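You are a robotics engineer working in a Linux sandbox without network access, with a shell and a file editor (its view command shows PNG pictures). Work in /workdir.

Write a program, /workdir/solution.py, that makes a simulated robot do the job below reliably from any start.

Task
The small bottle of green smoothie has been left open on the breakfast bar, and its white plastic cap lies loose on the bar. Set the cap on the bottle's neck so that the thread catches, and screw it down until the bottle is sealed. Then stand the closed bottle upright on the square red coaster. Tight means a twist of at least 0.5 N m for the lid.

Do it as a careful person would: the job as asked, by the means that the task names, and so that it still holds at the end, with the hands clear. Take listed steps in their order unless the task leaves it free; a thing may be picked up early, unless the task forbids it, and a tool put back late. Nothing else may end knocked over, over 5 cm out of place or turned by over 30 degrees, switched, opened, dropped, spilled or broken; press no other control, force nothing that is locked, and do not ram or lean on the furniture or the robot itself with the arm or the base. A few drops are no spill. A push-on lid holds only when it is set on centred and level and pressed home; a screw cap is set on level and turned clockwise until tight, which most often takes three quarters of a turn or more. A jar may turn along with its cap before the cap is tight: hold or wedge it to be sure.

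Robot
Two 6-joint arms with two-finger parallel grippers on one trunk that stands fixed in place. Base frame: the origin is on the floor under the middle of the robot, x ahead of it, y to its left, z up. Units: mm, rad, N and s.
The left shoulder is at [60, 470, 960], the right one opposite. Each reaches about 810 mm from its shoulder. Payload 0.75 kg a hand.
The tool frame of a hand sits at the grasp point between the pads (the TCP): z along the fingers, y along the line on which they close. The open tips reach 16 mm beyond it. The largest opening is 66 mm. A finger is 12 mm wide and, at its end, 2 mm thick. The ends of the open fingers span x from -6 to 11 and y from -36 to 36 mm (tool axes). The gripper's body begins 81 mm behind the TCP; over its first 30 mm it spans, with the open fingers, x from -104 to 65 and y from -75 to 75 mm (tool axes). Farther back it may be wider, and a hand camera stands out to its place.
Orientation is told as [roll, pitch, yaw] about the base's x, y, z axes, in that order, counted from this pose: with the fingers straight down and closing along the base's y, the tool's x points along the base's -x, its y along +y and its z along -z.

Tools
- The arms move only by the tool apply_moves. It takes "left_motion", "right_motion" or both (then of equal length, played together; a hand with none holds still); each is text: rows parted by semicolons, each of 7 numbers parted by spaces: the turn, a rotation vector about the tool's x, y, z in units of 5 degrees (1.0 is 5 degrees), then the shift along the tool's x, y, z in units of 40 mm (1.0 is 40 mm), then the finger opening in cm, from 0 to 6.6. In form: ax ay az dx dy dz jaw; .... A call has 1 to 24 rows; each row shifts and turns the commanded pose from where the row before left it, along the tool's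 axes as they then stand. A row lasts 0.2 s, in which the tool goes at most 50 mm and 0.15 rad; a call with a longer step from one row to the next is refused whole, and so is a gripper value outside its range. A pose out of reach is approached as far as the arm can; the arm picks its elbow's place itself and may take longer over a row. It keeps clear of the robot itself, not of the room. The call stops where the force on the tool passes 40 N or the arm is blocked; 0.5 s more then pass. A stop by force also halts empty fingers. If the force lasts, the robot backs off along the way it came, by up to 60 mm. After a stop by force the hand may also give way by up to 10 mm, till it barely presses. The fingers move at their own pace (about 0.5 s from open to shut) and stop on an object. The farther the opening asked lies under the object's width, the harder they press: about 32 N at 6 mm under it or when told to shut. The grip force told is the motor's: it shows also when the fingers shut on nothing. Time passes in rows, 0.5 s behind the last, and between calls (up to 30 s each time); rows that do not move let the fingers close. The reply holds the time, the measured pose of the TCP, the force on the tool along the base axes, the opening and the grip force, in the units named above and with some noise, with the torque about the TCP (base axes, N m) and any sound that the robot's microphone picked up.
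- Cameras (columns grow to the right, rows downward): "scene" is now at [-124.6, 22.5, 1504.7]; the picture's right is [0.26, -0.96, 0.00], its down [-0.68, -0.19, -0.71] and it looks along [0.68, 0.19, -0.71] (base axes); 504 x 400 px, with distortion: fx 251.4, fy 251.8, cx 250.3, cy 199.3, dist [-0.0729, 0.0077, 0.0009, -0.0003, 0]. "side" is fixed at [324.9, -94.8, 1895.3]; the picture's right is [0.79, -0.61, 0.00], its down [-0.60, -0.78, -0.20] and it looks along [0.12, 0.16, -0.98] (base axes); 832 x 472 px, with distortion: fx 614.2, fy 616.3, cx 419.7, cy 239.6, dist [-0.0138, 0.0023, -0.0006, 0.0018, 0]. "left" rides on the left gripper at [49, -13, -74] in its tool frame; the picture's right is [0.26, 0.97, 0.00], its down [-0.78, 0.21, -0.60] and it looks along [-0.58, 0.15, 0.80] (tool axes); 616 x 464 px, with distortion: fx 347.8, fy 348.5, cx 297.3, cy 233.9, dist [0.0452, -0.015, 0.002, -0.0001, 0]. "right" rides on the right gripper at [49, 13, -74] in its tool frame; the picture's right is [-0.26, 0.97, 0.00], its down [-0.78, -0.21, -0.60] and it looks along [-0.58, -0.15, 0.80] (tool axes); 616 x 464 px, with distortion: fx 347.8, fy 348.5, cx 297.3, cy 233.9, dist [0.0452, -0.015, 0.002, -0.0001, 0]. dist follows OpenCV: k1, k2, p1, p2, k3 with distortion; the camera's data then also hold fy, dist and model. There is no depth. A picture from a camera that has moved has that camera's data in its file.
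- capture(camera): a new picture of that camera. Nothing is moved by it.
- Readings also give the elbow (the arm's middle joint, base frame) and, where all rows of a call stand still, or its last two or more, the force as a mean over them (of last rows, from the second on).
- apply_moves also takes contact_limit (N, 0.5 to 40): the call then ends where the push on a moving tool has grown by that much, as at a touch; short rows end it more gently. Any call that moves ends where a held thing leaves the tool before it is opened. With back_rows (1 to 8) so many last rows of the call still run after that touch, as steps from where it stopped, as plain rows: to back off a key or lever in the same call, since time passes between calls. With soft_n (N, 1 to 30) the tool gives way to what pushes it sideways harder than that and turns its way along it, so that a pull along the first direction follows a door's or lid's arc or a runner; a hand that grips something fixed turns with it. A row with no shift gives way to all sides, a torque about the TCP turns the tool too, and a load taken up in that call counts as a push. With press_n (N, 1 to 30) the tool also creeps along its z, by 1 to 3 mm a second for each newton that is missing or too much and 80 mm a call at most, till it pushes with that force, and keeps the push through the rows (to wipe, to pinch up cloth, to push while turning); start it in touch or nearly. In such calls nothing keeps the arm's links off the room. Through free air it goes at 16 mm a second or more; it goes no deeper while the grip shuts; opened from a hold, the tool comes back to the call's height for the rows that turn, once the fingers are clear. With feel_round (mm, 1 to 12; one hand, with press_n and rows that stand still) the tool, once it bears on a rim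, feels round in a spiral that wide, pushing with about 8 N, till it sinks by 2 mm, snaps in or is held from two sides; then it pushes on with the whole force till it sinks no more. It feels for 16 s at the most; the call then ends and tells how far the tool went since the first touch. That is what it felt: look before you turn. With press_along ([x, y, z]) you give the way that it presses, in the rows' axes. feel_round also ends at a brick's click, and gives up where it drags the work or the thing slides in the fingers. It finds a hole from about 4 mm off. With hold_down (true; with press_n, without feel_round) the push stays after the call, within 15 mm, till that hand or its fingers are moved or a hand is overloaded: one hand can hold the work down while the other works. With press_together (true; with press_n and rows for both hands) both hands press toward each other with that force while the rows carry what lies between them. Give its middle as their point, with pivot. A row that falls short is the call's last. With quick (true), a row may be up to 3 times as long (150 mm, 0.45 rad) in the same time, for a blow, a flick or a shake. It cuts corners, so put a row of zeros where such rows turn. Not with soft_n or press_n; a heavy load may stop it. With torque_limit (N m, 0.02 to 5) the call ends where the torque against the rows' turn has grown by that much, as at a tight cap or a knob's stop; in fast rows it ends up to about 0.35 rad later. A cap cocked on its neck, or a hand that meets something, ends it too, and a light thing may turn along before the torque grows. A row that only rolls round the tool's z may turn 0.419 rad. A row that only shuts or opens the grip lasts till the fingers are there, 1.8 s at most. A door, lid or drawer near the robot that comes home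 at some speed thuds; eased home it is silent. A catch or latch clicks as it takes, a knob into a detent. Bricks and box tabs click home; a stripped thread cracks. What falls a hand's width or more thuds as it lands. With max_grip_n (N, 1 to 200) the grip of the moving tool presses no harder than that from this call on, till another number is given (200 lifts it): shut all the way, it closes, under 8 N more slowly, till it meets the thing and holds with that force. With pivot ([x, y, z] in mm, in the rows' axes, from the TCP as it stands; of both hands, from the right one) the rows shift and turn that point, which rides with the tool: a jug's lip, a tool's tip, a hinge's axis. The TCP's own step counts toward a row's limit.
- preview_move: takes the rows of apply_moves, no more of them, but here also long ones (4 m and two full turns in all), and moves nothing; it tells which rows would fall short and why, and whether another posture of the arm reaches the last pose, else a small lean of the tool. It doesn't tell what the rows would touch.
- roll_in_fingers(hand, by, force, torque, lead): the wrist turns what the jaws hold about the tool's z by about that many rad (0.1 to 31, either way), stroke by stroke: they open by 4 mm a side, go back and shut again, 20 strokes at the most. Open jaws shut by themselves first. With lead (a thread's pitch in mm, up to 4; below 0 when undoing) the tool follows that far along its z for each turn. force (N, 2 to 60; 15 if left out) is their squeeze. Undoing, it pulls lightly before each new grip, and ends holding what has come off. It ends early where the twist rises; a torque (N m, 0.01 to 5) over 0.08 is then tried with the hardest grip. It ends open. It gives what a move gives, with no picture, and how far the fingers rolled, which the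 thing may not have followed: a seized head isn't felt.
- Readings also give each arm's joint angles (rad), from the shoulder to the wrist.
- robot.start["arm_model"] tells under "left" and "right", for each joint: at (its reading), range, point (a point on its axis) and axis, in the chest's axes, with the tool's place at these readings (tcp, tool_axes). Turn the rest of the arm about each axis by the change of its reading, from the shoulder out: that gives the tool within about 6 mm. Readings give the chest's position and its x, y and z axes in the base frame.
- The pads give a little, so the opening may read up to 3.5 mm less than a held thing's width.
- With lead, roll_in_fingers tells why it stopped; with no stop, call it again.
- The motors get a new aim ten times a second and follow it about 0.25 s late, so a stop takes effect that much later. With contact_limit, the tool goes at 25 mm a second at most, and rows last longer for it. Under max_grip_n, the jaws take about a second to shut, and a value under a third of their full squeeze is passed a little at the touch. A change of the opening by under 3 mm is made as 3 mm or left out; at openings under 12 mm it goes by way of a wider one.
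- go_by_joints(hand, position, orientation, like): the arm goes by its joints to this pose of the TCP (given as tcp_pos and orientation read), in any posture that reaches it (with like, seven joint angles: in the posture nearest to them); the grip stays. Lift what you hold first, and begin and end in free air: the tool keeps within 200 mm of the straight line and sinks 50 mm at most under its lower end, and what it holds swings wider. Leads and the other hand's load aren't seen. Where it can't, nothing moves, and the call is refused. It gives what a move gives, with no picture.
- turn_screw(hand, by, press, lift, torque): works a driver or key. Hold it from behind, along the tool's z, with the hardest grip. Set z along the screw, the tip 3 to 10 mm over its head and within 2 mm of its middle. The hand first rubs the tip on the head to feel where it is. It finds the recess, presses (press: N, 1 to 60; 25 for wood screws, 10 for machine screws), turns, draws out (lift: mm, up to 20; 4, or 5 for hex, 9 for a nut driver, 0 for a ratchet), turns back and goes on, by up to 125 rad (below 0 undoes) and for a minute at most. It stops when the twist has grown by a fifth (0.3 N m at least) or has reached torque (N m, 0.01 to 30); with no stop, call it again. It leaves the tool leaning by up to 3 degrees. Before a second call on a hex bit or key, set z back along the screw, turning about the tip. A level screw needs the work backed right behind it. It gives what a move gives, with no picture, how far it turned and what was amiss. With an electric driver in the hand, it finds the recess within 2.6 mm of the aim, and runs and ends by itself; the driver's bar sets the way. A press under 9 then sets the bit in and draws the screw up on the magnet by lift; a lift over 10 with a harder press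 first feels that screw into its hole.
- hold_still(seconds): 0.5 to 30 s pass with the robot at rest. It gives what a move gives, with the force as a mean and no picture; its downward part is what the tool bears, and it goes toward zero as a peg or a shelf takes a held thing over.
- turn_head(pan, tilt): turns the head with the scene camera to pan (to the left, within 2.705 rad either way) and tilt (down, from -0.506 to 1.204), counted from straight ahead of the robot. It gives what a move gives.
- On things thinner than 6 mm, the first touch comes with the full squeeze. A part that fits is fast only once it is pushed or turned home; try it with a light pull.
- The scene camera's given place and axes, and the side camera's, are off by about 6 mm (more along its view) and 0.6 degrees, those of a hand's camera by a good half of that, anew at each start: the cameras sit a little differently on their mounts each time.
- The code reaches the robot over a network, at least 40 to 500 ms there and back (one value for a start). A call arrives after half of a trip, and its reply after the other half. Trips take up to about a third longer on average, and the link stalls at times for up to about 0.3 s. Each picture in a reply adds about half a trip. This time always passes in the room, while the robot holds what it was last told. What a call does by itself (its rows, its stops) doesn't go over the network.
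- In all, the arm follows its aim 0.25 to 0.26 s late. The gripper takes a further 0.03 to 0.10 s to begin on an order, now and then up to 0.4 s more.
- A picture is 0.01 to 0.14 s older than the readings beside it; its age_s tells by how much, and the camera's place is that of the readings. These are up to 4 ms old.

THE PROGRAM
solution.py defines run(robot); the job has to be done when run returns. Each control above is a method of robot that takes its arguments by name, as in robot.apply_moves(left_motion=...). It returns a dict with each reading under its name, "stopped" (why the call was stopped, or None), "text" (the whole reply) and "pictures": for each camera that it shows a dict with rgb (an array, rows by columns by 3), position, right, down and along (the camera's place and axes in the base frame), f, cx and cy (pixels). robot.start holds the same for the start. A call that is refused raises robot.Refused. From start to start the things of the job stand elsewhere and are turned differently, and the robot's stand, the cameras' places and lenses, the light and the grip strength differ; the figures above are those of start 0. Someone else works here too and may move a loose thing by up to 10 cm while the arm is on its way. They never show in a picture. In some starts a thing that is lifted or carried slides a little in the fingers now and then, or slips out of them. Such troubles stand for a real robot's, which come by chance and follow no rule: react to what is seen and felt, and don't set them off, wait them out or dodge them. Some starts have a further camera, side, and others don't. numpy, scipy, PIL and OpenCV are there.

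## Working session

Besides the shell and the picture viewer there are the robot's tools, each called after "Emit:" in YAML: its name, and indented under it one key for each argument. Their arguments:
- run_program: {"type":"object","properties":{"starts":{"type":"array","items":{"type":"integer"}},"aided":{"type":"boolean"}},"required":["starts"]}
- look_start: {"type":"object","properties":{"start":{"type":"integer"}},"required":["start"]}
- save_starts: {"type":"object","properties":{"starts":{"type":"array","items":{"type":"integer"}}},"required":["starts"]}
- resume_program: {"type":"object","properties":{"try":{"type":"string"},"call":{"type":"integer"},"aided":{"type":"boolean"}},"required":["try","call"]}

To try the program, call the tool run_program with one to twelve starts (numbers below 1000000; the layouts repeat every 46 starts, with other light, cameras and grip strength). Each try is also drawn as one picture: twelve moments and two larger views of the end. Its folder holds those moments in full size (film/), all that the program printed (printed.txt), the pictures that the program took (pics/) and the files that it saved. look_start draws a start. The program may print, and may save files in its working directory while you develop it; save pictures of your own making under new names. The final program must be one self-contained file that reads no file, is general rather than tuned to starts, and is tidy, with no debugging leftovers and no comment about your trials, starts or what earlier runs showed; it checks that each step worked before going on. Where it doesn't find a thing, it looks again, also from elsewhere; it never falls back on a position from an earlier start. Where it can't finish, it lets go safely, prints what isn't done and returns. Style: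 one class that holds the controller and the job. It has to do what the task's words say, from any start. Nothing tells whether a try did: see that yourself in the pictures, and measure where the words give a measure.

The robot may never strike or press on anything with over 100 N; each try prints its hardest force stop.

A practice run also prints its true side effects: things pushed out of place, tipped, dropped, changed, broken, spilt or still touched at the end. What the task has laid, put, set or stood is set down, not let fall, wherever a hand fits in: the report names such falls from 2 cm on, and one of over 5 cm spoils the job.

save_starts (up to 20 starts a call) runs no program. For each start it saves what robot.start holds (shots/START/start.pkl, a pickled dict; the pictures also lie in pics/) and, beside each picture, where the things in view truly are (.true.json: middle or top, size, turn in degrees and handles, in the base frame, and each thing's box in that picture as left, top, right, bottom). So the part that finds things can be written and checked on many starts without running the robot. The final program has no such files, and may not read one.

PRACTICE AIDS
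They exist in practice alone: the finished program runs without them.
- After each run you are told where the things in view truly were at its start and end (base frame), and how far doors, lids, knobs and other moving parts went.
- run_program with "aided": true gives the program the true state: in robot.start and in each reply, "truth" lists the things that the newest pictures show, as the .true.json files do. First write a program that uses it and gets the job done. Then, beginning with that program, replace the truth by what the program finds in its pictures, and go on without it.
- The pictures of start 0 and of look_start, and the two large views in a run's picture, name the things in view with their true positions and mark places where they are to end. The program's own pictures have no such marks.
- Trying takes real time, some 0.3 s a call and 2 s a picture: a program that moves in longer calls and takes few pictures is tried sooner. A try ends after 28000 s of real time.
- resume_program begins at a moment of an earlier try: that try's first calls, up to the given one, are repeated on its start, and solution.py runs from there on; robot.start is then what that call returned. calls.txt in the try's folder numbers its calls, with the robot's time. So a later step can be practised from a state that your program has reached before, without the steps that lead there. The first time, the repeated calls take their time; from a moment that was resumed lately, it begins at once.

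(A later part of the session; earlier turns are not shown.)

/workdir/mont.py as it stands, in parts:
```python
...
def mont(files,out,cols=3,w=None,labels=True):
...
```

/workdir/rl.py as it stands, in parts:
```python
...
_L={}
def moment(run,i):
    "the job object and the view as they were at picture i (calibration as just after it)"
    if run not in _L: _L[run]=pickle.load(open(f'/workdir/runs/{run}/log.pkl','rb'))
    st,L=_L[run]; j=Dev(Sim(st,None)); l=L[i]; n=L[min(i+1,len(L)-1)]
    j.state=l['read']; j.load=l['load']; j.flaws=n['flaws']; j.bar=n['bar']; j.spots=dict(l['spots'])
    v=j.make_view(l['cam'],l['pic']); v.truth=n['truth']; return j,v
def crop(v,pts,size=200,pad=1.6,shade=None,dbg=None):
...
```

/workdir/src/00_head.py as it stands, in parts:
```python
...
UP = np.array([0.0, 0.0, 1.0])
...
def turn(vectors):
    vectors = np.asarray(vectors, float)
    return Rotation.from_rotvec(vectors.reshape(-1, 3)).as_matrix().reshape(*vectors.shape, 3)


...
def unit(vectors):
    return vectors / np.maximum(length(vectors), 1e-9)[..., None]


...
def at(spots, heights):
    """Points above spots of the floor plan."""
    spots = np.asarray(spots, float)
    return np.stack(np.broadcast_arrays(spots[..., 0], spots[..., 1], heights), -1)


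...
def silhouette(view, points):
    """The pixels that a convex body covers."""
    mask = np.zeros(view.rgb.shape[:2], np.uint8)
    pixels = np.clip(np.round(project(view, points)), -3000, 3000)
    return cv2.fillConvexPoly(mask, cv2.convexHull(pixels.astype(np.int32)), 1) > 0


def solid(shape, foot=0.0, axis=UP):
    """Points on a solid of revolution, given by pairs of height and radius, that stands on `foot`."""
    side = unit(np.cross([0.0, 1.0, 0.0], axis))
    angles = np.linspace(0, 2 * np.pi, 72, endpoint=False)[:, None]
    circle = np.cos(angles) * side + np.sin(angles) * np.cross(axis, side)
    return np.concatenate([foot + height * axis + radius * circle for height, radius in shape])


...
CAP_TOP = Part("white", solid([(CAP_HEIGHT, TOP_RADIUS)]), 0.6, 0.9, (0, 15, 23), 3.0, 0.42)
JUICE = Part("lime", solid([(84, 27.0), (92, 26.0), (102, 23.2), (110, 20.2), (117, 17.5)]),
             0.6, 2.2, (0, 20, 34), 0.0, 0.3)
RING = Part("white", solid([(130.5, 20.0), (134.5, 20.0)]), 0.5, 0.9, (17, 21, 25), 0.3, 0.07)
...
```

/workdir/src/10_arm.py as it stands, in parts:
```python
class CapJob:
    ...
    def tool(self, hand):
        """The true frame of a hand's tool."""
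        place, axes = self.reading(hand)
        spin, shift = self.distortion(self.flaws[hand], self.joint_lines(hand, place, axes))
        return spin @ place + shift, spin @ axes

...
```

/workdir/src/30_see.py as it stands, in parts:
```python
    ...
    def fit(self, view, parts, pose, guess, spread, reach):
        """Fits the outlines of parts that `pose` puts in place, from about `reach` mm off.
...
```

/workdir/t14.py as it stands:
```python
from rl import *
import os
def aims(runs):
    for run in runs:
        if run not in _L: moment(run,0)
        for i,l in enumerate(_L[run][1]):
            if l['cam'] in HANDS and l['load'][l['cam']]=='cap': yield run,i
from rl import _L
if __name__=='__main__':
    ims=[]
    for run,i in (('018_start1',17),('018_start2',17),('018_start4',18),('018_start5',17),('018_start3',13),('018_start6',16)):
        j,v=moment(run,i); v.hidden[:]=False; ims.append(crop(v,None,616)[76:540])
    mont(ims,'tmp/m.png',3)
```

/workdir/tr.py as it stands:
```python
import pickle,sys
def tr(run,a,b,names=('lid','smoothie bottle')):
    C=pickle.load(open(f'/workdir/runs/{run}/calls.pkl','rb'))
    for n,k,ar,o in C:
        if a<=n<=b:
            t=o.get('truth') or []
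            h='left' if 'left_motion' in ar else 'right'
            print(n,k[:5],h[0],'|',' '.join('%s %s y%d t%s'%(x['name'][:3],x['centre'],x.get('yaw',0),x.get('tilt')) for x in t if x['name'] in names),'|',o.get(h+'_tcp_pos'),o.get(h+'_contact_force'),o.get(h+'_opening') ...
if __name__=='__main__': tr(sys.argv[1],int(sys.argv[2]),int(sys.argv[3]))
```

```bash
cd /workdir; cat runs/018_start4/say.txt | cut -c1-200 | head -90
```

```text
c4 p0 8s note scene bottle [476.47 -29.48]  err [12.47 -3.48]
c4 p0 8s note scene coaster [686.05 109.02]  err [15.05  0.02]
c4 p0 8s note scene cap [491.32 108.2 ]  
c4 p0 8s map shift [0. 0. 0.] bar 915.0
c5 p0 13s travel left lack 0 [ 369.  188. 1114.] err [-5. -5.  1.]
c7 p1 16s travel left lack 0 [ 458.  201. 1118.] err [-1. -4.  2.]
c9 p2 20s travel left lack 0 [ 400.  120. 1120.] err [-2. -0.  0.]
c11 p3 22s travel left lack 0 [ 314.  118. 1117.] err [-1. -0.  1.]
c13 p4 27s travel left lack 0 [ 220.  540. 1160.] err [ 1.  5. -5.]
c14 p4 32s travel right lack 0 [ 318.  -62. 1117.] err [-1.  3. -4.]
c16 p5 34s travel right lack 0 [ 336.  -34. 1128.] err [-1.  1. -2.]
c18 p6 39s travel right lack 0 [ 441. -157. 1116.] err [ 0. -1.  2.]
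c20 p7 42s travel right lack 0 [ 338.  -21. 1104.] err [-2. -1. -2.]
c22 p8 48s travel right lack 0 [ 220. -540. 1160.] err [0. 2. 2.]
c23 p9 48s note scene bottle [475.5  -30.47]  err [11.5  -4.47]
c23 p9 48s note scene coaster [685.17 108.32]  err [14.17 -0.68]
c23 p9 48s note scene cap [490.25 107.75]  err [10.25 -2.25]
c23 p9 48s map shift [-3.4  -0.89  0.  ] bar 912.8
c23 p9 48s carry [370. 165.] room=18 hand=left take=-30 put=-22
c24 p9 64s travel left lack 0 [ 439.   15. 1102.] err [-12.  -9.   4.]
c25 p10 64s note left bottle [474.11 -26.81]  err [10.11 -0.81]
c26 p10 68s travel left lack 0 [405.  13. 983.] err [-4. -1.  1.]
c27 p10 69s settle left True 1 [-0.95 -0.9   0.38] [-0.2  0.1 -0.2] [-7.7, 12.3, 2.3]
c28 p11 69s side [0.68 0.7 ] 1.64
c31 p11 74s settle left True 1 [ 0.25 -0.1   0.1 ] [ 0.1  0.2 -0.1] [-8.0, 12.3, 3.1]
c32 p12 74s side [0.66 1.2 ] 1.64
c37 p12 80s settle left True 1 [ 0.72  0.43 -0.08] [ 0.1 -0.  -0. ] [-9.8, 14.7, 2.4]
c38 p12 82s grip left 0.00 52.80 33.20 [475.54 -25.43 982.74]
c41 p12 86s settle left True 3 [-2.08 -1.13 -0.82] [-0.1 -0.1  0.2] [1.2, 0.4, -10.6]
c56 p12 107s settle left False 6 [ 0.29 -0.04  4.01] [-0.4 -0.4  0.1] [0.8, -3.9, 23.7]
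c57 p12 109s SETBACK the left hand was stopped: stopped in row 5 (left hand): the force on the tool passed its limit at 40 N (the readings are from after the stop); the commanded pose is now the measu
c59 p12 112s SETBACK the left hand was stopped: stopped in row 5 (left hand): the force on the tool passed its limit at 40 N (the readings are from after the stop); the commanded pose is now the measu
c60 p12 113s SETBACK the left hand was stopped: stopped in row 4 (left hand): the force on the tool passed its limit at 40 N (the readings are from after the stop); the commanded pose is now the measu
c63 p12 118s settle left False 3 [ 0.08  1.44 15.45] [-1.5 -1.2  0.1] [3.8, 2.5, 37.3]
c64 p12 119s grip left 6.60 66.00 0.00 [366.42 171.86 949.97]
c70 p12 128s settle left True 1 [ 1.26 -0.2   0.19] [-0.  -0.3  0.2] [5.8, -11.3, -7.6]
c71 p12 132s travel left lack 0 [ 220.  540. 1160.] err [ 1.  2. -3.]
c72 p13 132s note scene bottle [369.11 167.44]  err [ 8.11 -2.56]
c72 p13 132s note scene coaster [683.54 108.44]  err [12.54 -0.56]
c72 p13 132s note scene cap [488.17 107.39]  err [ 8.17 -2.61]
c72 p13 132s map shift [-3.4  -0.89  0.  ] bar 914.7
c72 p13 132s cap room=18 hand=left lean=15 take=-60 put=-45
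c73 p13 139s travel left lack 0 [ 325.  211. 1120.] err [-5. -4.  1.]
c74 p14 139s note left bottle [370.68 168.16]  err [ 9.68 -1.84]
c75 p14 142s travel left lack 0 [ 404.  181. 1137.] err [ 0. -0. -1.]
c76 p15 142s note left cap [490.78 109.26]  err [10.78 -0.74]
c77 p15 148s travel left lack 0 [490. 111. 976.] err [ 1. -3. -1.]
c79 p15 151s settle left True 2 [ 0.12 -0.01 -1.9 ] [ 0.1  0.2 -0.1] [17.8, -14.8, 1.1]
c80 p16 151s over cap [ 1.04  0.08 -1.32] [0.93 1.  ]
c84 p16 157s settle left True 1 [0.32 0.11 0.24] [-0.1  0.  -0.1] [3.2, -2.9, 5.1]
c85 p16 160s grip left 0.00 39.80 13.10 [491.31 111.63 932.83]
c86 p16 162s grip left 0.00 39.80 13.20 [491.32 111.63 932.84]
c89 p16 166s settle left True 1 [ 0.33  0.31 -3.64] [0.3 0.1 0.2] [-0.1, 0.8, -8.8]
c90 p16 169s travel left lack 0 [ 369.  170. 1114.] err [-3. -0.  2.]
c91 p16 171s settle left True 1 [-0.   -0.42  0.7 ] [-0.3 -0.4  0.1] [-1.3, 0.1, 3.0]
c92 p17 171s in hand [-0.99 -0.    5.03] [-2.69  0.83  5.14] [0.42 0.75]
c92 p17 171s neck [0.26 0.37] [0.78 0.78]
c94 p17 175s settle left True 2 [-0.01  0.16  0.44] [-0.1 -0.1  0.1] [11.3, -12.1, 7.2]
c95 p18 175s in hand [-2.69  0.83  5.14] [-2.61  0.93  4.64] [0.41 0.8 ]
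c95 p18 175s neck [-0.3  -0.25] [0.85 0.84]
c97 p18 178s settle left True 2 [-0.17  0.39 -0.49] [ 0.1  0.1 -0.1] [1.9, 0.6, 5.0]
c98 p18 180s lower 9 [-0.98 -0.83  0.3 ]
c99 p18 181s lower 4 [-0.45  0.7   3.38]
c100 p18 182s lower 0 [ 1.38 -0.43  6.23]
c101 p18 183s lower -2 [0.58 0.83 5.34]
c102 p18 185s grip left 6.60 66.00 0.00 [ 367.22  171.67 1064.54]
c107 p18 192s settle left True 2 [ 0.75 -0.67 -2.64] [ 0.3  0.6 -0.1] [1.0, -0.3, -8.0]
c108 p18 193s travel left lack 0 [ 338.  200. 1112.] err [-1.  1. -0.]
c109 p19 193s note left bottle [371.18 167.21] capped err [10.18 -2.79]
c109 p19 193s turn room=11 hand=left hold=38 start=83
c110 p19 198s travel left lack 0 [ 220.  540. 1160.] err [-1.  2. -3.]
c111 p19 203s travel right lack 0 [ 260.  -56. 1199.] err [ 1.  4. -4.]
c112 p20 203s note right bottle [370.36 169.01] capped err [ 9.36 -0.99]
c113 p20 208s travel right lack 0 [307. 120. 983.] err [ 5. -4. -6.]
c117 p20 212s settle right True 4 [ 0.69  0.67 -0.08] [-0.1  0.1 -0.1] [-1.2, -1.0, -6.6]
c118 p21 212s side [-5.25 -2.67] 1.48
c121 p21 216s settle right True 1 [ 0.14  0.55 -0.16] [ 0.2 -0.1 -0. ] [-4.9, -16.7, 2.5]
c122 p22 216s side [-5.5  -2.25] 1.64
c127 p22 223s settle right True 1 [-0.14  0.71  0.23] [-0.  -0.1 -0.1] [-6.8, -19.7, 2.3]
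c128 p22 225s grip right 0.00 52.20 32.90 [369.93 170.79 983.4 ]
c129 p22 229s travel left lack 0 [ 370.  170. 1098.] err [-4. -6.  2.]
c131 p22 231s settle left True 2 [-0.26 -0.29 -1.62] [ 0.2  0.3 -0.3] [2.8, -3.9, -2.7]
c132 p23 231s over cap [-2.79  0.9  -0.02] [0.66 0.97]
c134 p23 235s settle left True 1 [-0.53 -0.08  0.76] [-0.2  0.   0. ] [15.6, -15.6, 8.5]
c135 p23 236s grip left 0.00 39.20 32.80 [ 367.14  170.91 1074.41]
c136 p23 238s twist 9 0.04 39.20 [11.5, -11.3, 4.8]
c137 p23 239s twist 17 0.07 39.20 [11.5, -10.2, 3.6]
c138 p23 241s twist 26 0.02 39.20 [4.2, -4.4, 0.0]
c139 p23 242s twist 34 0.05 39.20 [3.9, -4.4, -0.1]
c140 p23 243s twist 43 0.06 39.20 [10.6, -7.8, 2.5]
```

```bash
cd /workdir; cat runs/018_start2/say.txt | cut -c1-200 | grep -v "twist\|settle" | sed -n 1,140p
```

```text
c4 p0 8s note scene bottle [519.61 -87.77]  err [-9.39 -1.77]
c4 p0 8s note scene coaster [585.27  22.77]  err [-10.73  -3.23]
c4 p0 8s note scene cap [421.12  55.13]  
c4 p0 8s map shift [0. 0. 0.] bar 915.0
c5 p0 14s travel left lack 0 [ 350.  153. 1114.] err [-0.  0. -4.]
c7 p1 18s travel left lack 0 [ 427.  162. 1121.] err [-1. -5. -1.]
c9 p2 22s travel left lack 0 [ 371.   79. 1109.] err [ 2.  0. -3.]
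c11 p3 24s travel left lack 0 [ 294.   66. 1138.] err [ 0. -3. -0.]
c13 p4 30s travel left lack 0 [ 220.  540. 1160.] err [-3. -2.  0.]
c14 p4 34s travel right lack 0 [ 369. -142. 1123.] err [-11.   8.   5.]
c16 p5 38s travel right lack 0 [ 355.  -86. 1120.] err [-4.  3. -1.]
c18 p6 42s travel right lack 0 [ 376. -157. 1111.] err [2. 1. 3.]
c20 p7 45s travel right lack 0 [ 321.  -56. 1110.] err [-0.  1. -0.]
c22 p8 51s travel right lack 0 [ 220. -540. 1160.] err [-2. -3. -2.]
c23 p9 51s note scene bottle [523.9  -81.51]  err [-5.1   4.49]
c23 p9 51s note scene coaster [589.42  28.35]  err [-6.58  2.35]
c23 p9 51s note scene cap [426.34  60.42]  err [-3.66  0.42]
c23 p9 51s map shift [7.87 5.61 0.  ] bar 917.8
c23 p9 51s carry [310. 120.] room=17 hand=left take=-30 put=-30
c24 p9 66s travel left lack 0 [ 399.   80. 1150.] err [-4. -3. -3.]
c25 p10 66s note left bottle [527.91 -84.06]  err [-1.09  1.94]
c26 p10 72s travel left lack 0 [459. -44. 986.] err [ 5.  4. -5.]
c31 p11 78s side [-0.83 -1.89] 1.64
c35 p12 83s side [-0.7  -1.98] 1.33
c41 p12 92s grip left 0.00 53.60 33.10 [527.9  -86.43 986.38]
c61 p12 125s grip left 6.60 65.80 0.00 [310.59 121.74 985.46]
c67 p12 134s cap room=17 hand=left lean=15 take=-60 put=-53
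c68 p12 138s travel left lack 0 [ 279.  161. 1131.] err [-3. -5. -1.]
c69 p13 138s note left bottle [312.28 121.48]  err [0.28 1.48]
c70 p13 142s travel left lack 0 [ 345.  165. 1136.] err [-2.  0.  1.]
c71 p14 142s note left cap [429.3   61.04]  err [-0.7   1.04]
c72 p14 147s travel left lack 0 [428.  62. 977.] err [ 4. -2. -5.]
c74 p15 149s over cap [ 1.09 -1.09 -2.34] [1.   0.95]
c80 p15 160s grip left 0.00 39.80 12.80 [429.48  61.65 933.03]
c81 p15 162s grip left 0.00 39.80 13.10 [429.48  61.65 932.93]
c85 p15 170s travel left lack 3 [ 311.  123. 1116.] err [-3.  1.  6.]
c87 p16 171s in hand [-0.83 -0.    4.32] [-0.92  0.61  4.32] [0.46 0.87]
c87 p16 171s neck [-0.04 -0.15] [0.85 0.75]
c89 p17 174s in hand [-0.92  0.61  4.32] [-0.98  0.17  4.29] [0.52 0.89]
c89 p17 174s neck [-0.2  -0.27] [0.91 0.75]
c92 p17 180s lower 9 [-0.16  0.32 -0.33]
c93 p17 181s lower 4 [-0.47 -0.38  3.17]
c94 p17 182s lower 0 [ 0.62 -0.29  4.58]
c95 p17 184s lower -2 [0.82 0.01 5.58]
c96 p17 186s grip left 6.60 65.80 0.00 [ 311.06  122.31 1079.95]
c100 p17 193s travel left lack 0 [ 294.  147. 1118.] err [0. 1. 1.]
c101 p18 193s note left bottle [312.28 120.76] capped err [0.28 0.76]
c101 p18 193s turn room=11 hand=left hold=22 start=68
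c102 p18 198s travel left lack 0 [ 220.  540. 1160.] err [-3. -2. -2.]
c103 p18 203s travel right lack 0 [ 250.  -16. 1172.] err [-12.   2.   4.]
c104 p19 203s note right bottle [312.49 117.35] capped err [ 0.49 -2.65]
c105 p19 208s travel right lack 0 [239.  87. 985.] err [-4.  3. -1.]
c109 p20 212s side [1.94 0.96] 1.64
c113 p21 217s side [1.96 1.28] 1.60
c119 p21 227s grip right 0.00 53.80 32.90 [312.71 118.27 985.79]
c120 p21 231s travel left lack 0 [ 313.  118. 1100.] err [-2. -1. -2.]
c122 p22 232s over cap [ 1.17 -1.43  2.44] [0.67 0.9 ]
c126 p22 240s grip left 0.00 39.30 33.20 [ 313.3   117.52 1078.64]
c138 p22 259s grip left 6.60 66.00 0.10 [ 314.4   120.33 1078.03]
c143 p23 272s over cap [ 1.5   0.68 -1.68] [0.65 0.79]
c145 p23 277s grip left 0.00 39.10 32.50 [ 315.8   117.72 1077.98]
c157 p23 296s grip left 6.60 66.00 0.10 [ 315.81  119.93 1077.98]
c161 p24 308s over cap [ 0.8   0.07 -1.68] [0.7  0.82]
c164 p24 314s grip left 0.00 39.60 33.40 [ 316.8   117.63 1075.47]
c178 p24 335s grip left 6.60 66.00 0.10 [ 316.01  119.23 1076.98]
c182 p25 346s over cap [-2.84 -1.31 -0.54] [0.73 0.9 ]
c185 p25 352s grip left 0.00 39.10 32.70 [ 313.    116.42 1074.36]
c188 p25 357s grip left 6.60 66.00 0.10 [ 311.7   116.11 1074.76]
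c189 p25 358s grip left 6.60 66.00 0.10 [ 311.5   116.41 1074.86]
c191 p25 362s carry [589.42  28.35] room=18 hand=left take=-15 put=-15
c192 p25 363s grip right 6.60 66.00 0.00 [314.   119.09 985.26]
c200 p25 380s travel right lack 0 [ 220. -540. 1160.] err [-3.  1. -2.]
c201 p25 384s travel left lack 0 [ 284.  161. 1128.] err [0. 2. 4.]
c202 p26 384s note left bottle [309.01 119.52] capped err [0.01 1.52]
c203 p26 389s travel left lack 2 [232. 140. 985.] err [ 1.  7. -5.]
c209 p27 396s side [ 7.69 -1.26] 1.39
c213 p28 401s side [ 0.12 -2.21] 1.60
c219 p28 410s grip left 0.00 54.30 33.30 [308.51 116.89 985.69]
c221 p28 413s SETBACK the left hand finds no free way
c223 p28 418s grip left 6.60 66.00 0.00 [308.21 115.89 985.59]
c230 p28 432s travel left lack 0 [ 220.  540. 1160.] err [ 3. -2.  2.]
c231 p29 432s note scene bottle [305.21 114.63] capped err [-3.79 -1.37]
c231 p29 432s note scene coaster [589.97  28.27] capped err [-6.03  2.27]
c231 p29 432s map shift [7.87 5.61 0.  ] bar 917.3
c231 p29 432s carry [589.97  28.27] room=18 hand=left take=-15 put=-15
c232 p29 438s travel left lack 0 [ 283.  147. 1132.] err [-0. -1. -4.]
c233 p30 438s note left bottle [308.48 117.15] capped err [-0.52  1.15]
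c234 p30 444s travel left lack 0 [231. 138. 985.] err [ 3.  4. -3.]
c237 p31 447s side [ 7.98 -0.87] 1.39
c241 p32 452s side [-0.42 -1.92] 1.54
c247 p32 461s grip left 0.00 53.80 33.20 [308.39 115.15 985.5 ]
c249 p32 464s SETBACK the left hand finds no free way
c251 p32 469s grip left 6.60 66.00 0.00 [309.29 116.35 985.5 ]
c258 p32 482s travel left lack 0 [ 220.  540. 1160.] err [ 5. -4.  5.]
c259 p33 482s note scene bottle [305.84 114.58] capped err [-3.16 -2.42]
c259 p33 482s note scene coaster [590.17  28.35] capped err [-5.83  2.35]
c259 p33 482s map shift [7.87 5.61 0.  ] bar 917.3
c259 p33 482s carry [590.17  28.35] room=18 hand=left take=-15 put=-15
c260 p33 488s travel left lack 0 [ 279.  157. 1139.] err [ 1.  4. -4.]
c261 p34 488s note left bottle [309.76 117.59] capped err [0.76 0.59]
c262 p34 493s travel left lack 2 [232. 138. 985.] err [ 3.  3. -3.]
c264 p35 494s side [ 6.93 -1.18] 1.45
c268 p36 499s side [-0.07 -1.96] 1.48
c274 p36 508s grip left 0.00 53.80 32.80 [310.3  115.9  986.19]
c303 p36 556s grip left 6.60 65.80 0.00 [590.54  30.29 990.83]
c310 p36 568s travel left lack 0 [ 428.  144. 1124.] err [-3.  2.  2.]
c311 p37 568s note left bottle [591.11  30.79]  err [ 0.11 -0.21]
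c311 p37 568s note left coaster [595.97  25.36]  err [-0.03 -0.64]
```

```bash
cd /workdir; python3 tr.py 018_start4 36 72 | cut -c1-260; python3 - <<'E'
import pickle
C=pickle.load(open('/workdir/runs/018_start4/calls.pkl','rb'))
for n,k,a,o in C:
    if n in (56,57): print(n,a, o['text'])
E
```

```text
36 apply l | smo [464.0, -26.0, 989.0] y-39 t0 lid [480.0, 110.0, 922.0] y-180 t0 | [463.0, -23.9, 989.4] [-10.3, 14.3, 1.9] 66.0  
37 apply l | smo [464.0, -26.0, 989.0] y-39 t0 lid [480.0, 110.0, 922.0] y-180 t0 | [472.4, -28.8, 989.1] [-9.8, 14.7, 2.4] 66.0  
38 apply l | smo [464.0, -25.0, 989.0] y-37 t0 lid [480.0, 110.0, 922.0] y-180 t0 | [472.5, -29.1, 989.2] [-6.4, 8.6, 3.8] 52.8  
39 apply l | smo [464.0, -23.0, 994.0] y-38 t1 lid [480.0, 110.0, 922.0] y-180 t0 | [472.9, -27.5, 993.5] [-0.5, -0.8, -12.1] 52.6  
40 apply l | smo [465.0, -23.0, 1004.0] y-37 t0 lid [480.0, 110.0, 922.0] y-180 t0 | [473.8, -27.3, 1003.4] [0.7, -3.0, -11.1] 52.6  
41 apply l | smo [463.0, -25.0, 1006.0] y-37 t1 lid [480.0, 110.0, 922.0] y-180 t0 | [470.7, -29.6, 1006.0] [1.2, 0.4, -10.6] 52.6  
42 apply l | smo [451.0, -5.0, 989.0] y-34 t0 lid [480.0, 110.0, 922.0] y-180 t0 | [458.3, -9.1, 1011.0] [11.2, -16.5, -6.5] 53.2  
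43 apply l | smo [440.0, 15.0, 989.0] y-33 t0 lid [480.0, 110.0, 922.0] y-180 t0 | [447.2, 10.8, 1011.6] [10.9, -15.5, -6.0] 53.2  
44 apply l | smo [429.0, 36.0, 989.0] y-33 t0 lid [480.0, 110.0, 922.0] y-180 t0 | [436.5, 31.7, 1012.4] [9.6, -14.3, -5.0] 53.2  
45 apply l | smo [418.0, 59.0, 989.0] y-32 t1 lid [480.0, 110.0, 922.0] y-180 t0 | [425.2, 54.0, 1012.9] [9.5, -14.3, -2.7] 53.2  
46 apply l | smo [406.0, 81.0, 989.0] y-31 t0 lid [480.0, 110.0, 922.0] y-180 t0 | [413.1, 75.9, 1013.2] [9.7, -13.7, -1.1] 53.2  
47 apply l | smo [395.0, 103.0, 989.0] y-30 t0 lid [480.0, 110.0, 922.0] y-180 t0 | [401.9, 97.8, 1013.6] [9.1, -12.4, 0.4] 53.2  
48 apply l | smo [384.0, 122.0, 989.0] y-29 t1 lid [480.0, 110.0, 922.0] y-180 t0 | [391.5, 116.6, 1014.2] [9.4, -13.1, 2.1] 53.2  
49 apply l | smo [372.0, 144.0, 989.0] y-28 t1 lid [480.0, 110.0, 922.0] y-180 t0 | [378.8, 138.4, 1014.6] [9.5, -12.5, 3.1] 53.2  
50 apply l | smo [360.0, 165.0, 989.0] y-28 t0 lid [480.0, 110.0, 922.0] y-180 t0 | [367.6, 159.4, 1014.9] [9.6, -11.5, 5.8] 53.2  
51 apply l | smo [360.0, 165.0, 989.0] y-28 t0 lid [480.0, 110.0, 922.0] y-180 t0 | [367.8, 159.7, 1015.1] [0.0, -3.0, 20.1] 53.2  
52 apply l | smo [360.0, 165.0, 989.0] y-28 t0 lid [480.0, 110.0, 922.0] y-180 t0 | [368.2, 159.4, 1014.4] [0.5, 5.3, 21.6] 53.0  
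53 apply l | smo [360.0, 165.0, 989.0] y-28 t0 lid [480.0, 110.0, 922.0] y-180 t0 | [368.2, 159.6, 1014.3] [1.1, 3.5, 21.2] 53.0  
54 apply l | smo [360.0, 165.0, 989.0] y-28 t1 lid [480.0, 110.0, 922.0] y-180 t0 | [368.1, 160.2, 1013.6] [2.8, 1.8, 18.3] 52.8  
55 apply l | smo [360.0, 165.0, 989.0] y-28 t1 lid [480.0, 110.0, 922.0] y-180 t0 | [368.2, 160.1, 1013.5] [-0.1, -4.8, 21.2] 52.8  
56 apply l | smo [360.0, 165.0, 989.0] y-28 t1 lid [480.0, 110.0, 922.0] y-180 t0 | [368.3, 160.1, 1013.5] [0.8, -3.9, 23.7] 52.8  
57 apply l | smo [360.0, 165.0, 989.0] y-28 t0 lid [480.0, 110.0, 922.0] y-180 t0 | [368.7, 158.0, 1010.2] [-1.3, 0.8, -1.9] 52.6 stopped in row 5 (left hand): the force on the tool passed i 
58 apply l | smo [360.0, 165.0, 989.0] y-27 t0 lid [480.0, 110.0, 922.0] y-180 t0 | [369.7, 158.7, 1009.7] [-5.0, 4.5, 37.6] 52.4  
59 apply l | smo [360.0, 165.0, 989.0] y-28 t0 lid [480.0, 110.0, 922.0] y-180 t0 | [368.9, 157.9, 1008.6] [-1.0, 0.8, -0.3] 52.6 stopped in row 5 (left hand): the force on the tool passed i 
60 apply l | smo [361.0, 164.0, 989.0] y-28 t0 lid [480.0, 110.0, 922.0] y-180 t0 | [369.4, 157.7, 1008.7] [-0.3, 1.9, -1.4] 52.6 stopped in row 4 (left hand): the force on the tool passed i 
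61 apply l | smo [361.0, 165.0, 989.0] y-28 t0 lid [480.0, 110.0, 922.0] y-180 t0 | [370.7, 158.3, 1008.0] [-2.9, -0.4, 38.3] 52.4  
62 apply l | smo [360.0, 165.0, 989.0] y-28 t0 lid [480.0, 110.0, 922.0] y-180 t0 | [370.2, 158.7, 1006.2] [5.1, 0.6, 36.4] 52.4  
63 apply l | smo [360.0, 165.0, 989.0] y-28 t0 lid [480.0, 110.0, 922.0] y-180 t0 | [369.6, 159.1, 1005.1] [3.8, 2.5, 37.3] 52.4  
64 apply l | smo [360.0, 165.0, 989.0] y-28 t0 lid [480.0, 110.0, 922.0] y-180 t0 | [364.9, 165.8, 958.6] [2.2, -1.1, 5.4] 66.0  
65 apply l | smo [361.0, 170.0, 989.0] y-33 t0 lid [480.0, 110.0, 922.0] y-180 t0 | [347.8, 178.0, 937.3] [7.0, -9.3, -6.4] 66.0  
66 apply l | smo [361.0, 170.0, 989.0] y-33 t0 lid [480.0, 110.0, 922.0] y-180 t0 | [339.9, 178.8, 961.7] [5.2, -12.0, -6.7] 66.0  
67 apply l | smo [361.0, 170.0, 989.0] y-33 t0 lid [480.0, 110.0, 922.0] y-180 t0 | [330.5, 179.2, 973.7] [5.8, -10.3, -7.6] 66.0  
68 apply l | smo [361.0, 170.0, 989.0] y-33 t0 lid [480.0, 110.0, 922.0] y-180 t0 | [319.0, 181.8, 980.7] [5.5, -11.0, -7.4] 66.0  
69 apply l | smo [361.0, 170.0, 989.0] y-33 t0 lid [480.0, 110.0, 922.0] y-180 t0 | [307.9, 186.1, 987.4] [6.3, -12.0, -7.0] 66.0  
70 apply l | smo [361.0, 170.0, 989.0] y-33 t0 lid [480.0, 110.0, 922.0] y-180 t0 | [297.8, 189.6, 992.4] [5.8, -11.3, -7.6] 66.0  
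71 apply l | smo [361.0, 170.0, 989.0] y-33 t0 | [211.9, 540.9, 1157.2] [-5.1, -2.9, -11.2] 66.0  
72 captu r | smo [361.0, 170.0, 989.0] y-33 t0 | None None None  
56 {'left_motion': '0.01621 0.01346 -0.01888 0.01821 0.00187 -0.00422 0.00000;0.00000 0.00000 0.00000 0.00000 0.00000 0.00000 0.00000;0.00000 0.00000 0.00000 0.00000 0.00000 0.00000 0.00000'} time_s: 107.1
left_tcp_pos: [368.3, 160.1, 1013.5]
left_orientation: [0.577, -1.389, -0.984]
left_contact_force: [0.8, -3.9, 23.7]
left_mean force: [0.53, -4.15, 23.68]
left_moment: [-0.01, -0.14, 0.26]
left_opening: 52.8
left_gripper_force: 32.6
left_joint angles: [1.073, -0.007, 0.0, 2.384, -2.201, 0.871, 2.44]
left_elbow: [87.0, 418.9, 1260.0]
right_tcp_pos: [210.6, -535.8, 1163.8]
right_orientation: [-0.009, 0.03, 0.037]
right_contact_force: [-1.5, 1.6, -0.5]
right_mean force: [-1.11, 0.42, -0.17]
right_moment: [0.03, 0.0, 0.0]
right_opening: 66.0
right_gripper_force: 0.1
right_joint angles: [-0.387, -0.555, 0.0, 1.726, -0.021, 1.995, -0.435]
right_elbow: [-39.0, -429.0, 1246.0]
left joints allow a turn about the tool's z of: [5.411, -0.524]
chest position: [-0.4, 0.0, 960.0]
chest axes: [[1.0, 0.0, 0.0002], [0.0, 1.0, 0.0002], [-0.0002, -0.0002, 1.0]]
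head pan, tilt: [-0.002, 0.752]
57 {'left_motion': '-0.03600 -0.09356 -0.03223 0.09336 0.01056 0.02068 0.00000;0.01021 0.03020 0.01194 0.19045 -0.01815 0.03652 0.00000;0.01015 0.03053 0.01190 0.19036 -0.01836 0.03712 0.00000;0.00000 0.00000 0.00000 0.00000 0.00000 0.00000 0.00000;0.00000 0.00000 0.00000 0.00000 0.00000 0.00000 0.00000'} time_s: 108.7
left_tcp_pos: [368.7, 158.0, 1010.2]
left_orientation: [0.607, -1.429, -1.017]
left_contact_force: [-1.3, 0.8, -1.9]
left_mean force: [-1.96, 1.18, 39.32]
left_moment: [-0.01, -0.01, -0.05]
left_opening: 52.6
left_gripper_force: 32.3
left_joint angles: [1.075, 0.026, 0.0, 2.393, -2.257, 0.923, 2.519]
left_elbow: [92.0, 411.2, 1257.9]
right_tcp_pos: [210.6, -535.8, 1163.7]
right_orientation: [-0.009, 0.03, 0.037]
right_contact_force: [-1.9, 0.2, -4.2]
right_mean force: [-0.24, 0.54, -0.41]
right_moment: [-0.06, -0.21, 0.0]
right_opening: 66.0
right_gripper_force: 0.1
right_joint angles: [-0.387, -0.555, 0.0, 1.726, -0.021, 1.995, -0.435]
right_elbow: [-39.0, -429.0, 1246.0]
left joints allow a turn about the tool's z of: [5.585, -0.524]
chest position: [-0.3, 0.2, 960.0]
chest axes: [[1.0, 0.0, 0.0001], [0.0, 1.0, 0.0], [-0.0001, 0.0, 1.0]]
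head pan, tilt: [-0.002, 0.752]
stops so far: 1, the hardest at 40 N
stopped in row 5 (left hand): the force on the tool passed its limit at 40 N (the readings are from after the stop); the commanded pose is now the measured one
```

```bash
cd /workdir; cat > t15.py <<'E'
from t14 import *
ims=[]
for run,i in (('018_start2',17),('018_start4',18)):
    j,v=moment(run,i); v.hidden[:]=False
    im=v.rgb[...,::-1].astype(np.uint8)[110:440,140:480]
    ims.append(cv2.resize(im,None,fx=2.4,fy=2.4,interpolation=cv2.INTER_CUBIC))
cv2.imwrite('tmp/m.png',np.hstack(ims))
E
python3 t15.py
```

```text
(no output)
```

View /workdir/tmp/m.png

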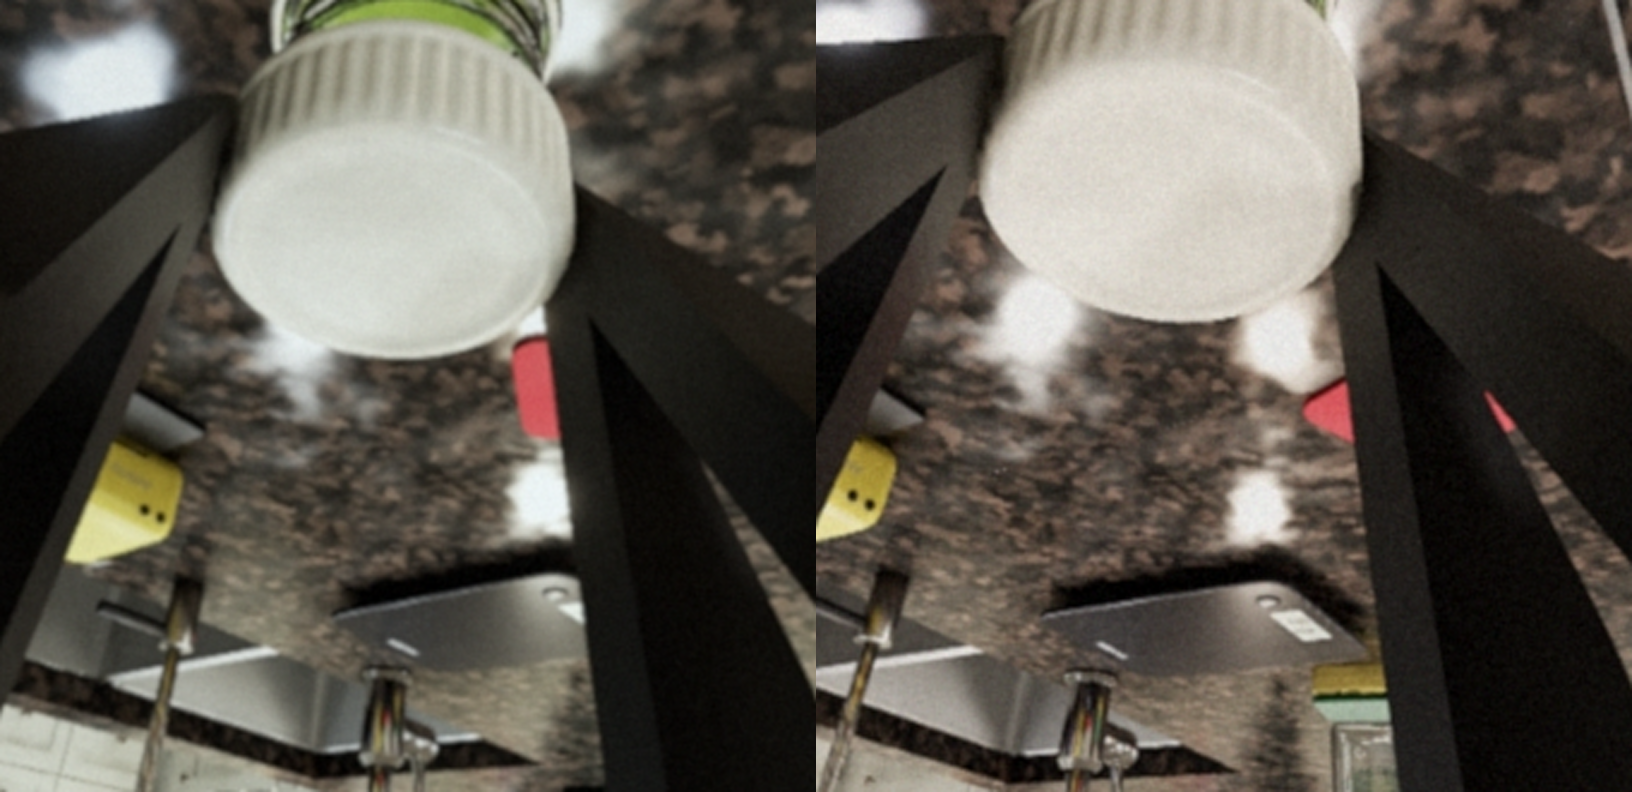

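```bash
cd /workdir; cat > t16.py <<'E'
from t14 import *
import sys
def fit5(j,view,top,axis,side,shape,spread,reach=6):
    part=CAP_TOP._replace(outline=solid(shape),within=0.5)
    base=np.c_[np.cross(side,axis),side,axis]
    def pose(points,v): return top+v[:3]+points@(base@turn([v[4],v[3],0])).T
    v,sh=j.fit(view,[part],pose,np.zeros(5),np.array(spread),reach)
    return top+v[:3],(base@turn([v[4],v[3],0]))[:,2],sh[0],v
def shape(R=20.15,Rt=19.2,c=1.3,H=15): return [(0,Rt),(-c*.35,Rt+(R-Rt)*.7),(-c,R),(-H,R)]
if __name__=='__main__':
  runs=['015_start0','016_start0','017_start0']+['018_start%d'%k for k in range(1,7)]
  ims=[]
  for run,i in aims(runs):
    j,v=moment(run,i); h=v.camera; v.hidden[:]=False; v.hidden[:3]=True
    p,R=j.tool(h); T=_L[run][1][i+1]['truth'] if i+1<len(_L[run][1]) else None
    C=pickle.load(open(f'/workdir/runs/{run}/calls.pkl','rb')); c=_L[run][1][i]['call']
    T={x['name']:x for x in C[c-1][3]['truth']}
    if 'lid' not in T or 'smoothie bottle' not in T: print(run,i,'no truth'); continue
    side=unit(R[:,1]*[1,1,0]); ahead=np.cross(side,UP); ahead*=np.sign(ahead@(p-v.place))
    top,axis,sh,val=fit5(j,v,p+R@[-1,0,4.5],UP,side,shape(),[4,4,4,.15,.03]); d1=v.dbg
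    mid=top-7.5*axis
    v.hidden|=silhouette(v,solid([(1,21.5),(-16,21.5)],top,axis))
    b=np.array(T['smoothie bottle']['centre']); l=np.array(T['lid']['centre'])
    out=[]
    for parts,sz in (([JUICE,RING],.01),([RING],.01),([RING],5)):
        w,s2=j.fit(v,parts,np.add,at(j.spots['bottle'],j.bar),np.array([8,8,sz]),5)
        e=(mid-w)-(l-b+[0,0,74])
        out.append('%5.1f %5.1f %5.1f (%.2f)'%(e@ahead,e@side,e[2],s2[-1]))
    print(run,i,'lean %.0f'%np.degrees(np.arccos(-R[2,2])),'rise %.0f'%(l[2]-1062),'sh %.2f'%sh,'tilt',np.degrees([axis@ahead,axis@side]).round(1),T['lid']['tilt'],'tool',((top-p)@R).round(1),'|',' | '.join(out),'dz %.1f'%(w[2]-j.bar))
    ims.append(crop(v,solid([(0,21),(-55,21)],top),300,1.15,dbg=d1+v.dbg))
  mont(ims[:15],'tmp/m.png',5)
E
python3 t16.py
```

```text
Traceback (most recent call last):
  File "/workdir/t16.py", line 15, in <module>
    p,R=j.tool(h); T=_L[run][1][i+1]['truth'] if i+1<len(_L[run][1]) else None
                                                         ^^
NameError: name '_L' is not defined
```

```bash
cd /workdir; sed -i 's/^import sys$/import sys\nfrom rl import _L/' t16.py; python3 t16.py
```

```text
015_start0 21 lean 15 rise 35 sh 0.76 tilt [-2.6  1.9] 0 tool [-0.2  0.4  4.2] |   1.3   0.5  -2.5 (0.78) |   1.3   0.4  -2.5 (0.78) |   2.4   0.7  -5.1 (0.81) dz 2.6
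016_start0 17 lean 15 rise 35 sh 0.79 tilt [-3.5  0.3] 0 tool [-1.4  0.5  6.4] |   2.3   0.7  -3.6 (0.72) |   2.3   0.7  -3.6 (0.73) |   3.2   0.9  -5.6 (0.73) dz 2.0
016_start0 18 lean 15 rise 20 sh 0.67 tilt [-3.3 -0.2] 0 tool [-1.1  0.6  5.6] |   2.2   1.2  -2.9 (0.89) |   2.2   1.2  -2.9 (0.90) |   2.7   1.3  -3.9 (0.89) dz 1.0
017_start0 17 lean 15 rise 33 sh 0.77 tilt [-2.7  1.7] 0 tool [-0.7  0.7  4.8] |   2.2   1.4  -2.1 (0.75) |   2.3   1.2  -2.1 (0.78) |   4.3   1.2  -6.9 (0.85) dz 4.8
017_start0 18 lean 15 rise 21 sh 0.74 tilt [-3.2  0.1] 0 tool [-1.3  0.6  5. ] |   2.3   1.2  -2.9 (0.83) |   2.4   1.1  -2.9 (0.86) |   2.8   1.2  -3.7 (0.86) dz 0.8
018_start1 16 lean 21 rise 30 sh 0.90 tilt [4.3 0.4] 5 tool [-0.6  0.1  6.9] |   1.0  -0.7  -1.1 (0.93) |   1.0  -0.7  -1.1 (0.93) |   1.6  -0.5  -2.4 (0.90) dz 1.3
018_start1 17 lean 20 rise 20 sh 0.88 tilt [4.4 0.4] 5 tool [-0.3  0.1  6.9] |   0.7  -0.7  -1.3 (0.93) |   0.7  -0.7  -1.3 (1.00) |   1.0  -0.6  -1.9 (0.96) dz 0.6
018_start2 16 lean 15 rise 36 sh 0.82 tilt [-0.8  0.6] 0 tool [-0.4  0.7  3.9] |   0.6   1.0  -1.6 (0.72) |   0.6   1.1  -1.6 (0.75) |   1.4   1.3  -3.4 (0.76) dz 1.8
018_start2 17 lean 15 rise 22 sh 0.77 tilt [-0.4  0.4] 0 tool [-0.4  0.2  3.7] |   0.6   0.5  -1.3 (0.75) |   0.6   0.5  -1.3 (0.78) |   0.9   0.6  -1.9 (0.75) dz 0.6
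018_start3 13 lean 40 rise 33 sh 0.45 tilt [-1.1  0.1] 0 tool [-2.4 -0.2  7.6] |   2.2  -0.4  -0.6 (0.80) |   2.2  -0.4  -0.6 (0.83) |   2.7  -0.4  -1.0 (0.81) dz 0.5
018_start3 18 lean 45 rise 32 sh 0.41 tilt [-3.2  0.4] 0 tool [0.4 0.2 4.3] |  -2.0   1.4  -0.1 (0.72) |  -1.9   1.4  -0.1 (0.83) |   0.3   0.7  -1.7 (0.83) dz 1.6
018_start3 23 lean 45 rise 32 sh 0.42 tilt [0.3 1.1] 0 tool [-1.4 -0.4  5.9] |  -0.2   0.3   1.0 (0.69) |  -0.2   0.2   1.0 (0.81) |   1.7  -0.3  -0.4 (0.84) dz 1.4
018_start3 28 lean 45 rise 34 sh 0.43 tilt [0.5 0.7] 0 tool [-1.5 -0.3  6.2] |   0.2   0.2   0.3 (0.77) |   0.2   0.2   0.3 (0.82) |   2.0  -0.3  -1.0 (0.82) dz 1.3
018_start4 17 lean 15 rise 35 sh 0.70 tilt [-0.2  2.2] 2 tool [-2.2  1.2  4.1] |   1.3   0.0  -0.9 (0.82) |   1.4   0.2  -0.9 (0.82) |   2.1   0.4  -3.1 (0.89) dz 2.2
018_start4 18 lean 15 rise 21 sh 0.71 tilt [-0.7  2. ] 2 tool [-2.1  1.2  4. ] |   1.3  -0.2  -1.6 (0.83) |   1.3  -0.1  -1.6 (0.88) |   1.7  -0.0  -2.7 (0.86) dz 1.1
018_start5 16 lean 20 rise 35 sh 0.82 tilt [-1.1  0.9] 0 tool [-0.9  0.5  5.8] |   2.2   0.4  -1.3 (0.72) |   2.2   0.4  -1.3 (0.74) |   2.9   0.5  -2.8 (0.75) dz 1.5
018_start5 17 lean 20 rise 22 sh 0.78 tilt [0.4 0.3] 0 tool [-1.   0.7  5.3] |   1.4  -0.0  -1.4 (0.84) |   1.4  -0.0  -1.4 (0.84) |   1.8   0.1  -2.2 (0.82) dz 0.8
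018_start6 16 lean 50 rise 34 sh 0.49 tilt [-1.4  2.1] 1 tool [ 3.8  3.8 -3.5] |  -9.1   4.1   0.1 (0.83) |  -9.1   4.0   0.1 (0.86) |  -7.8   3.7  -0.7 (0.88) dz 0.8
018_start6 21 lean 50 rise 32 sh 0.42 tilt [-0.4  1.1] 0 tool [ 4.3  3.9 -4. ] | -10.1   4.2   1.1 (0.90) | -10.1   4.2   1.1 (0.93) |  -9.1   3.9   0.5 (0.92) dz 0.6
018_start6 26 lean 50 rise 35 sh 0.46 tilt [-2.2  0.2] 0 tool [ 0.5 -0.1  5.5] |  -0.4   0.8  -0.1 (0.85) |  -0.4   0.7  -0.1 (0.89) |   0.3   0.6  -0.5 (0.85) dz 0.4
018_start6 31 lean 50 rise 32 sh 0.42 tilt [-0.1  0.7] 1 tool [ 3.4  3.4 -2.3] |  -9.1   3.5   1.3 (0.92) |  -9.0   3.5   1.3 (0.92) |  -8.4   3.4   0.9 (0.92) dz 0.4
```

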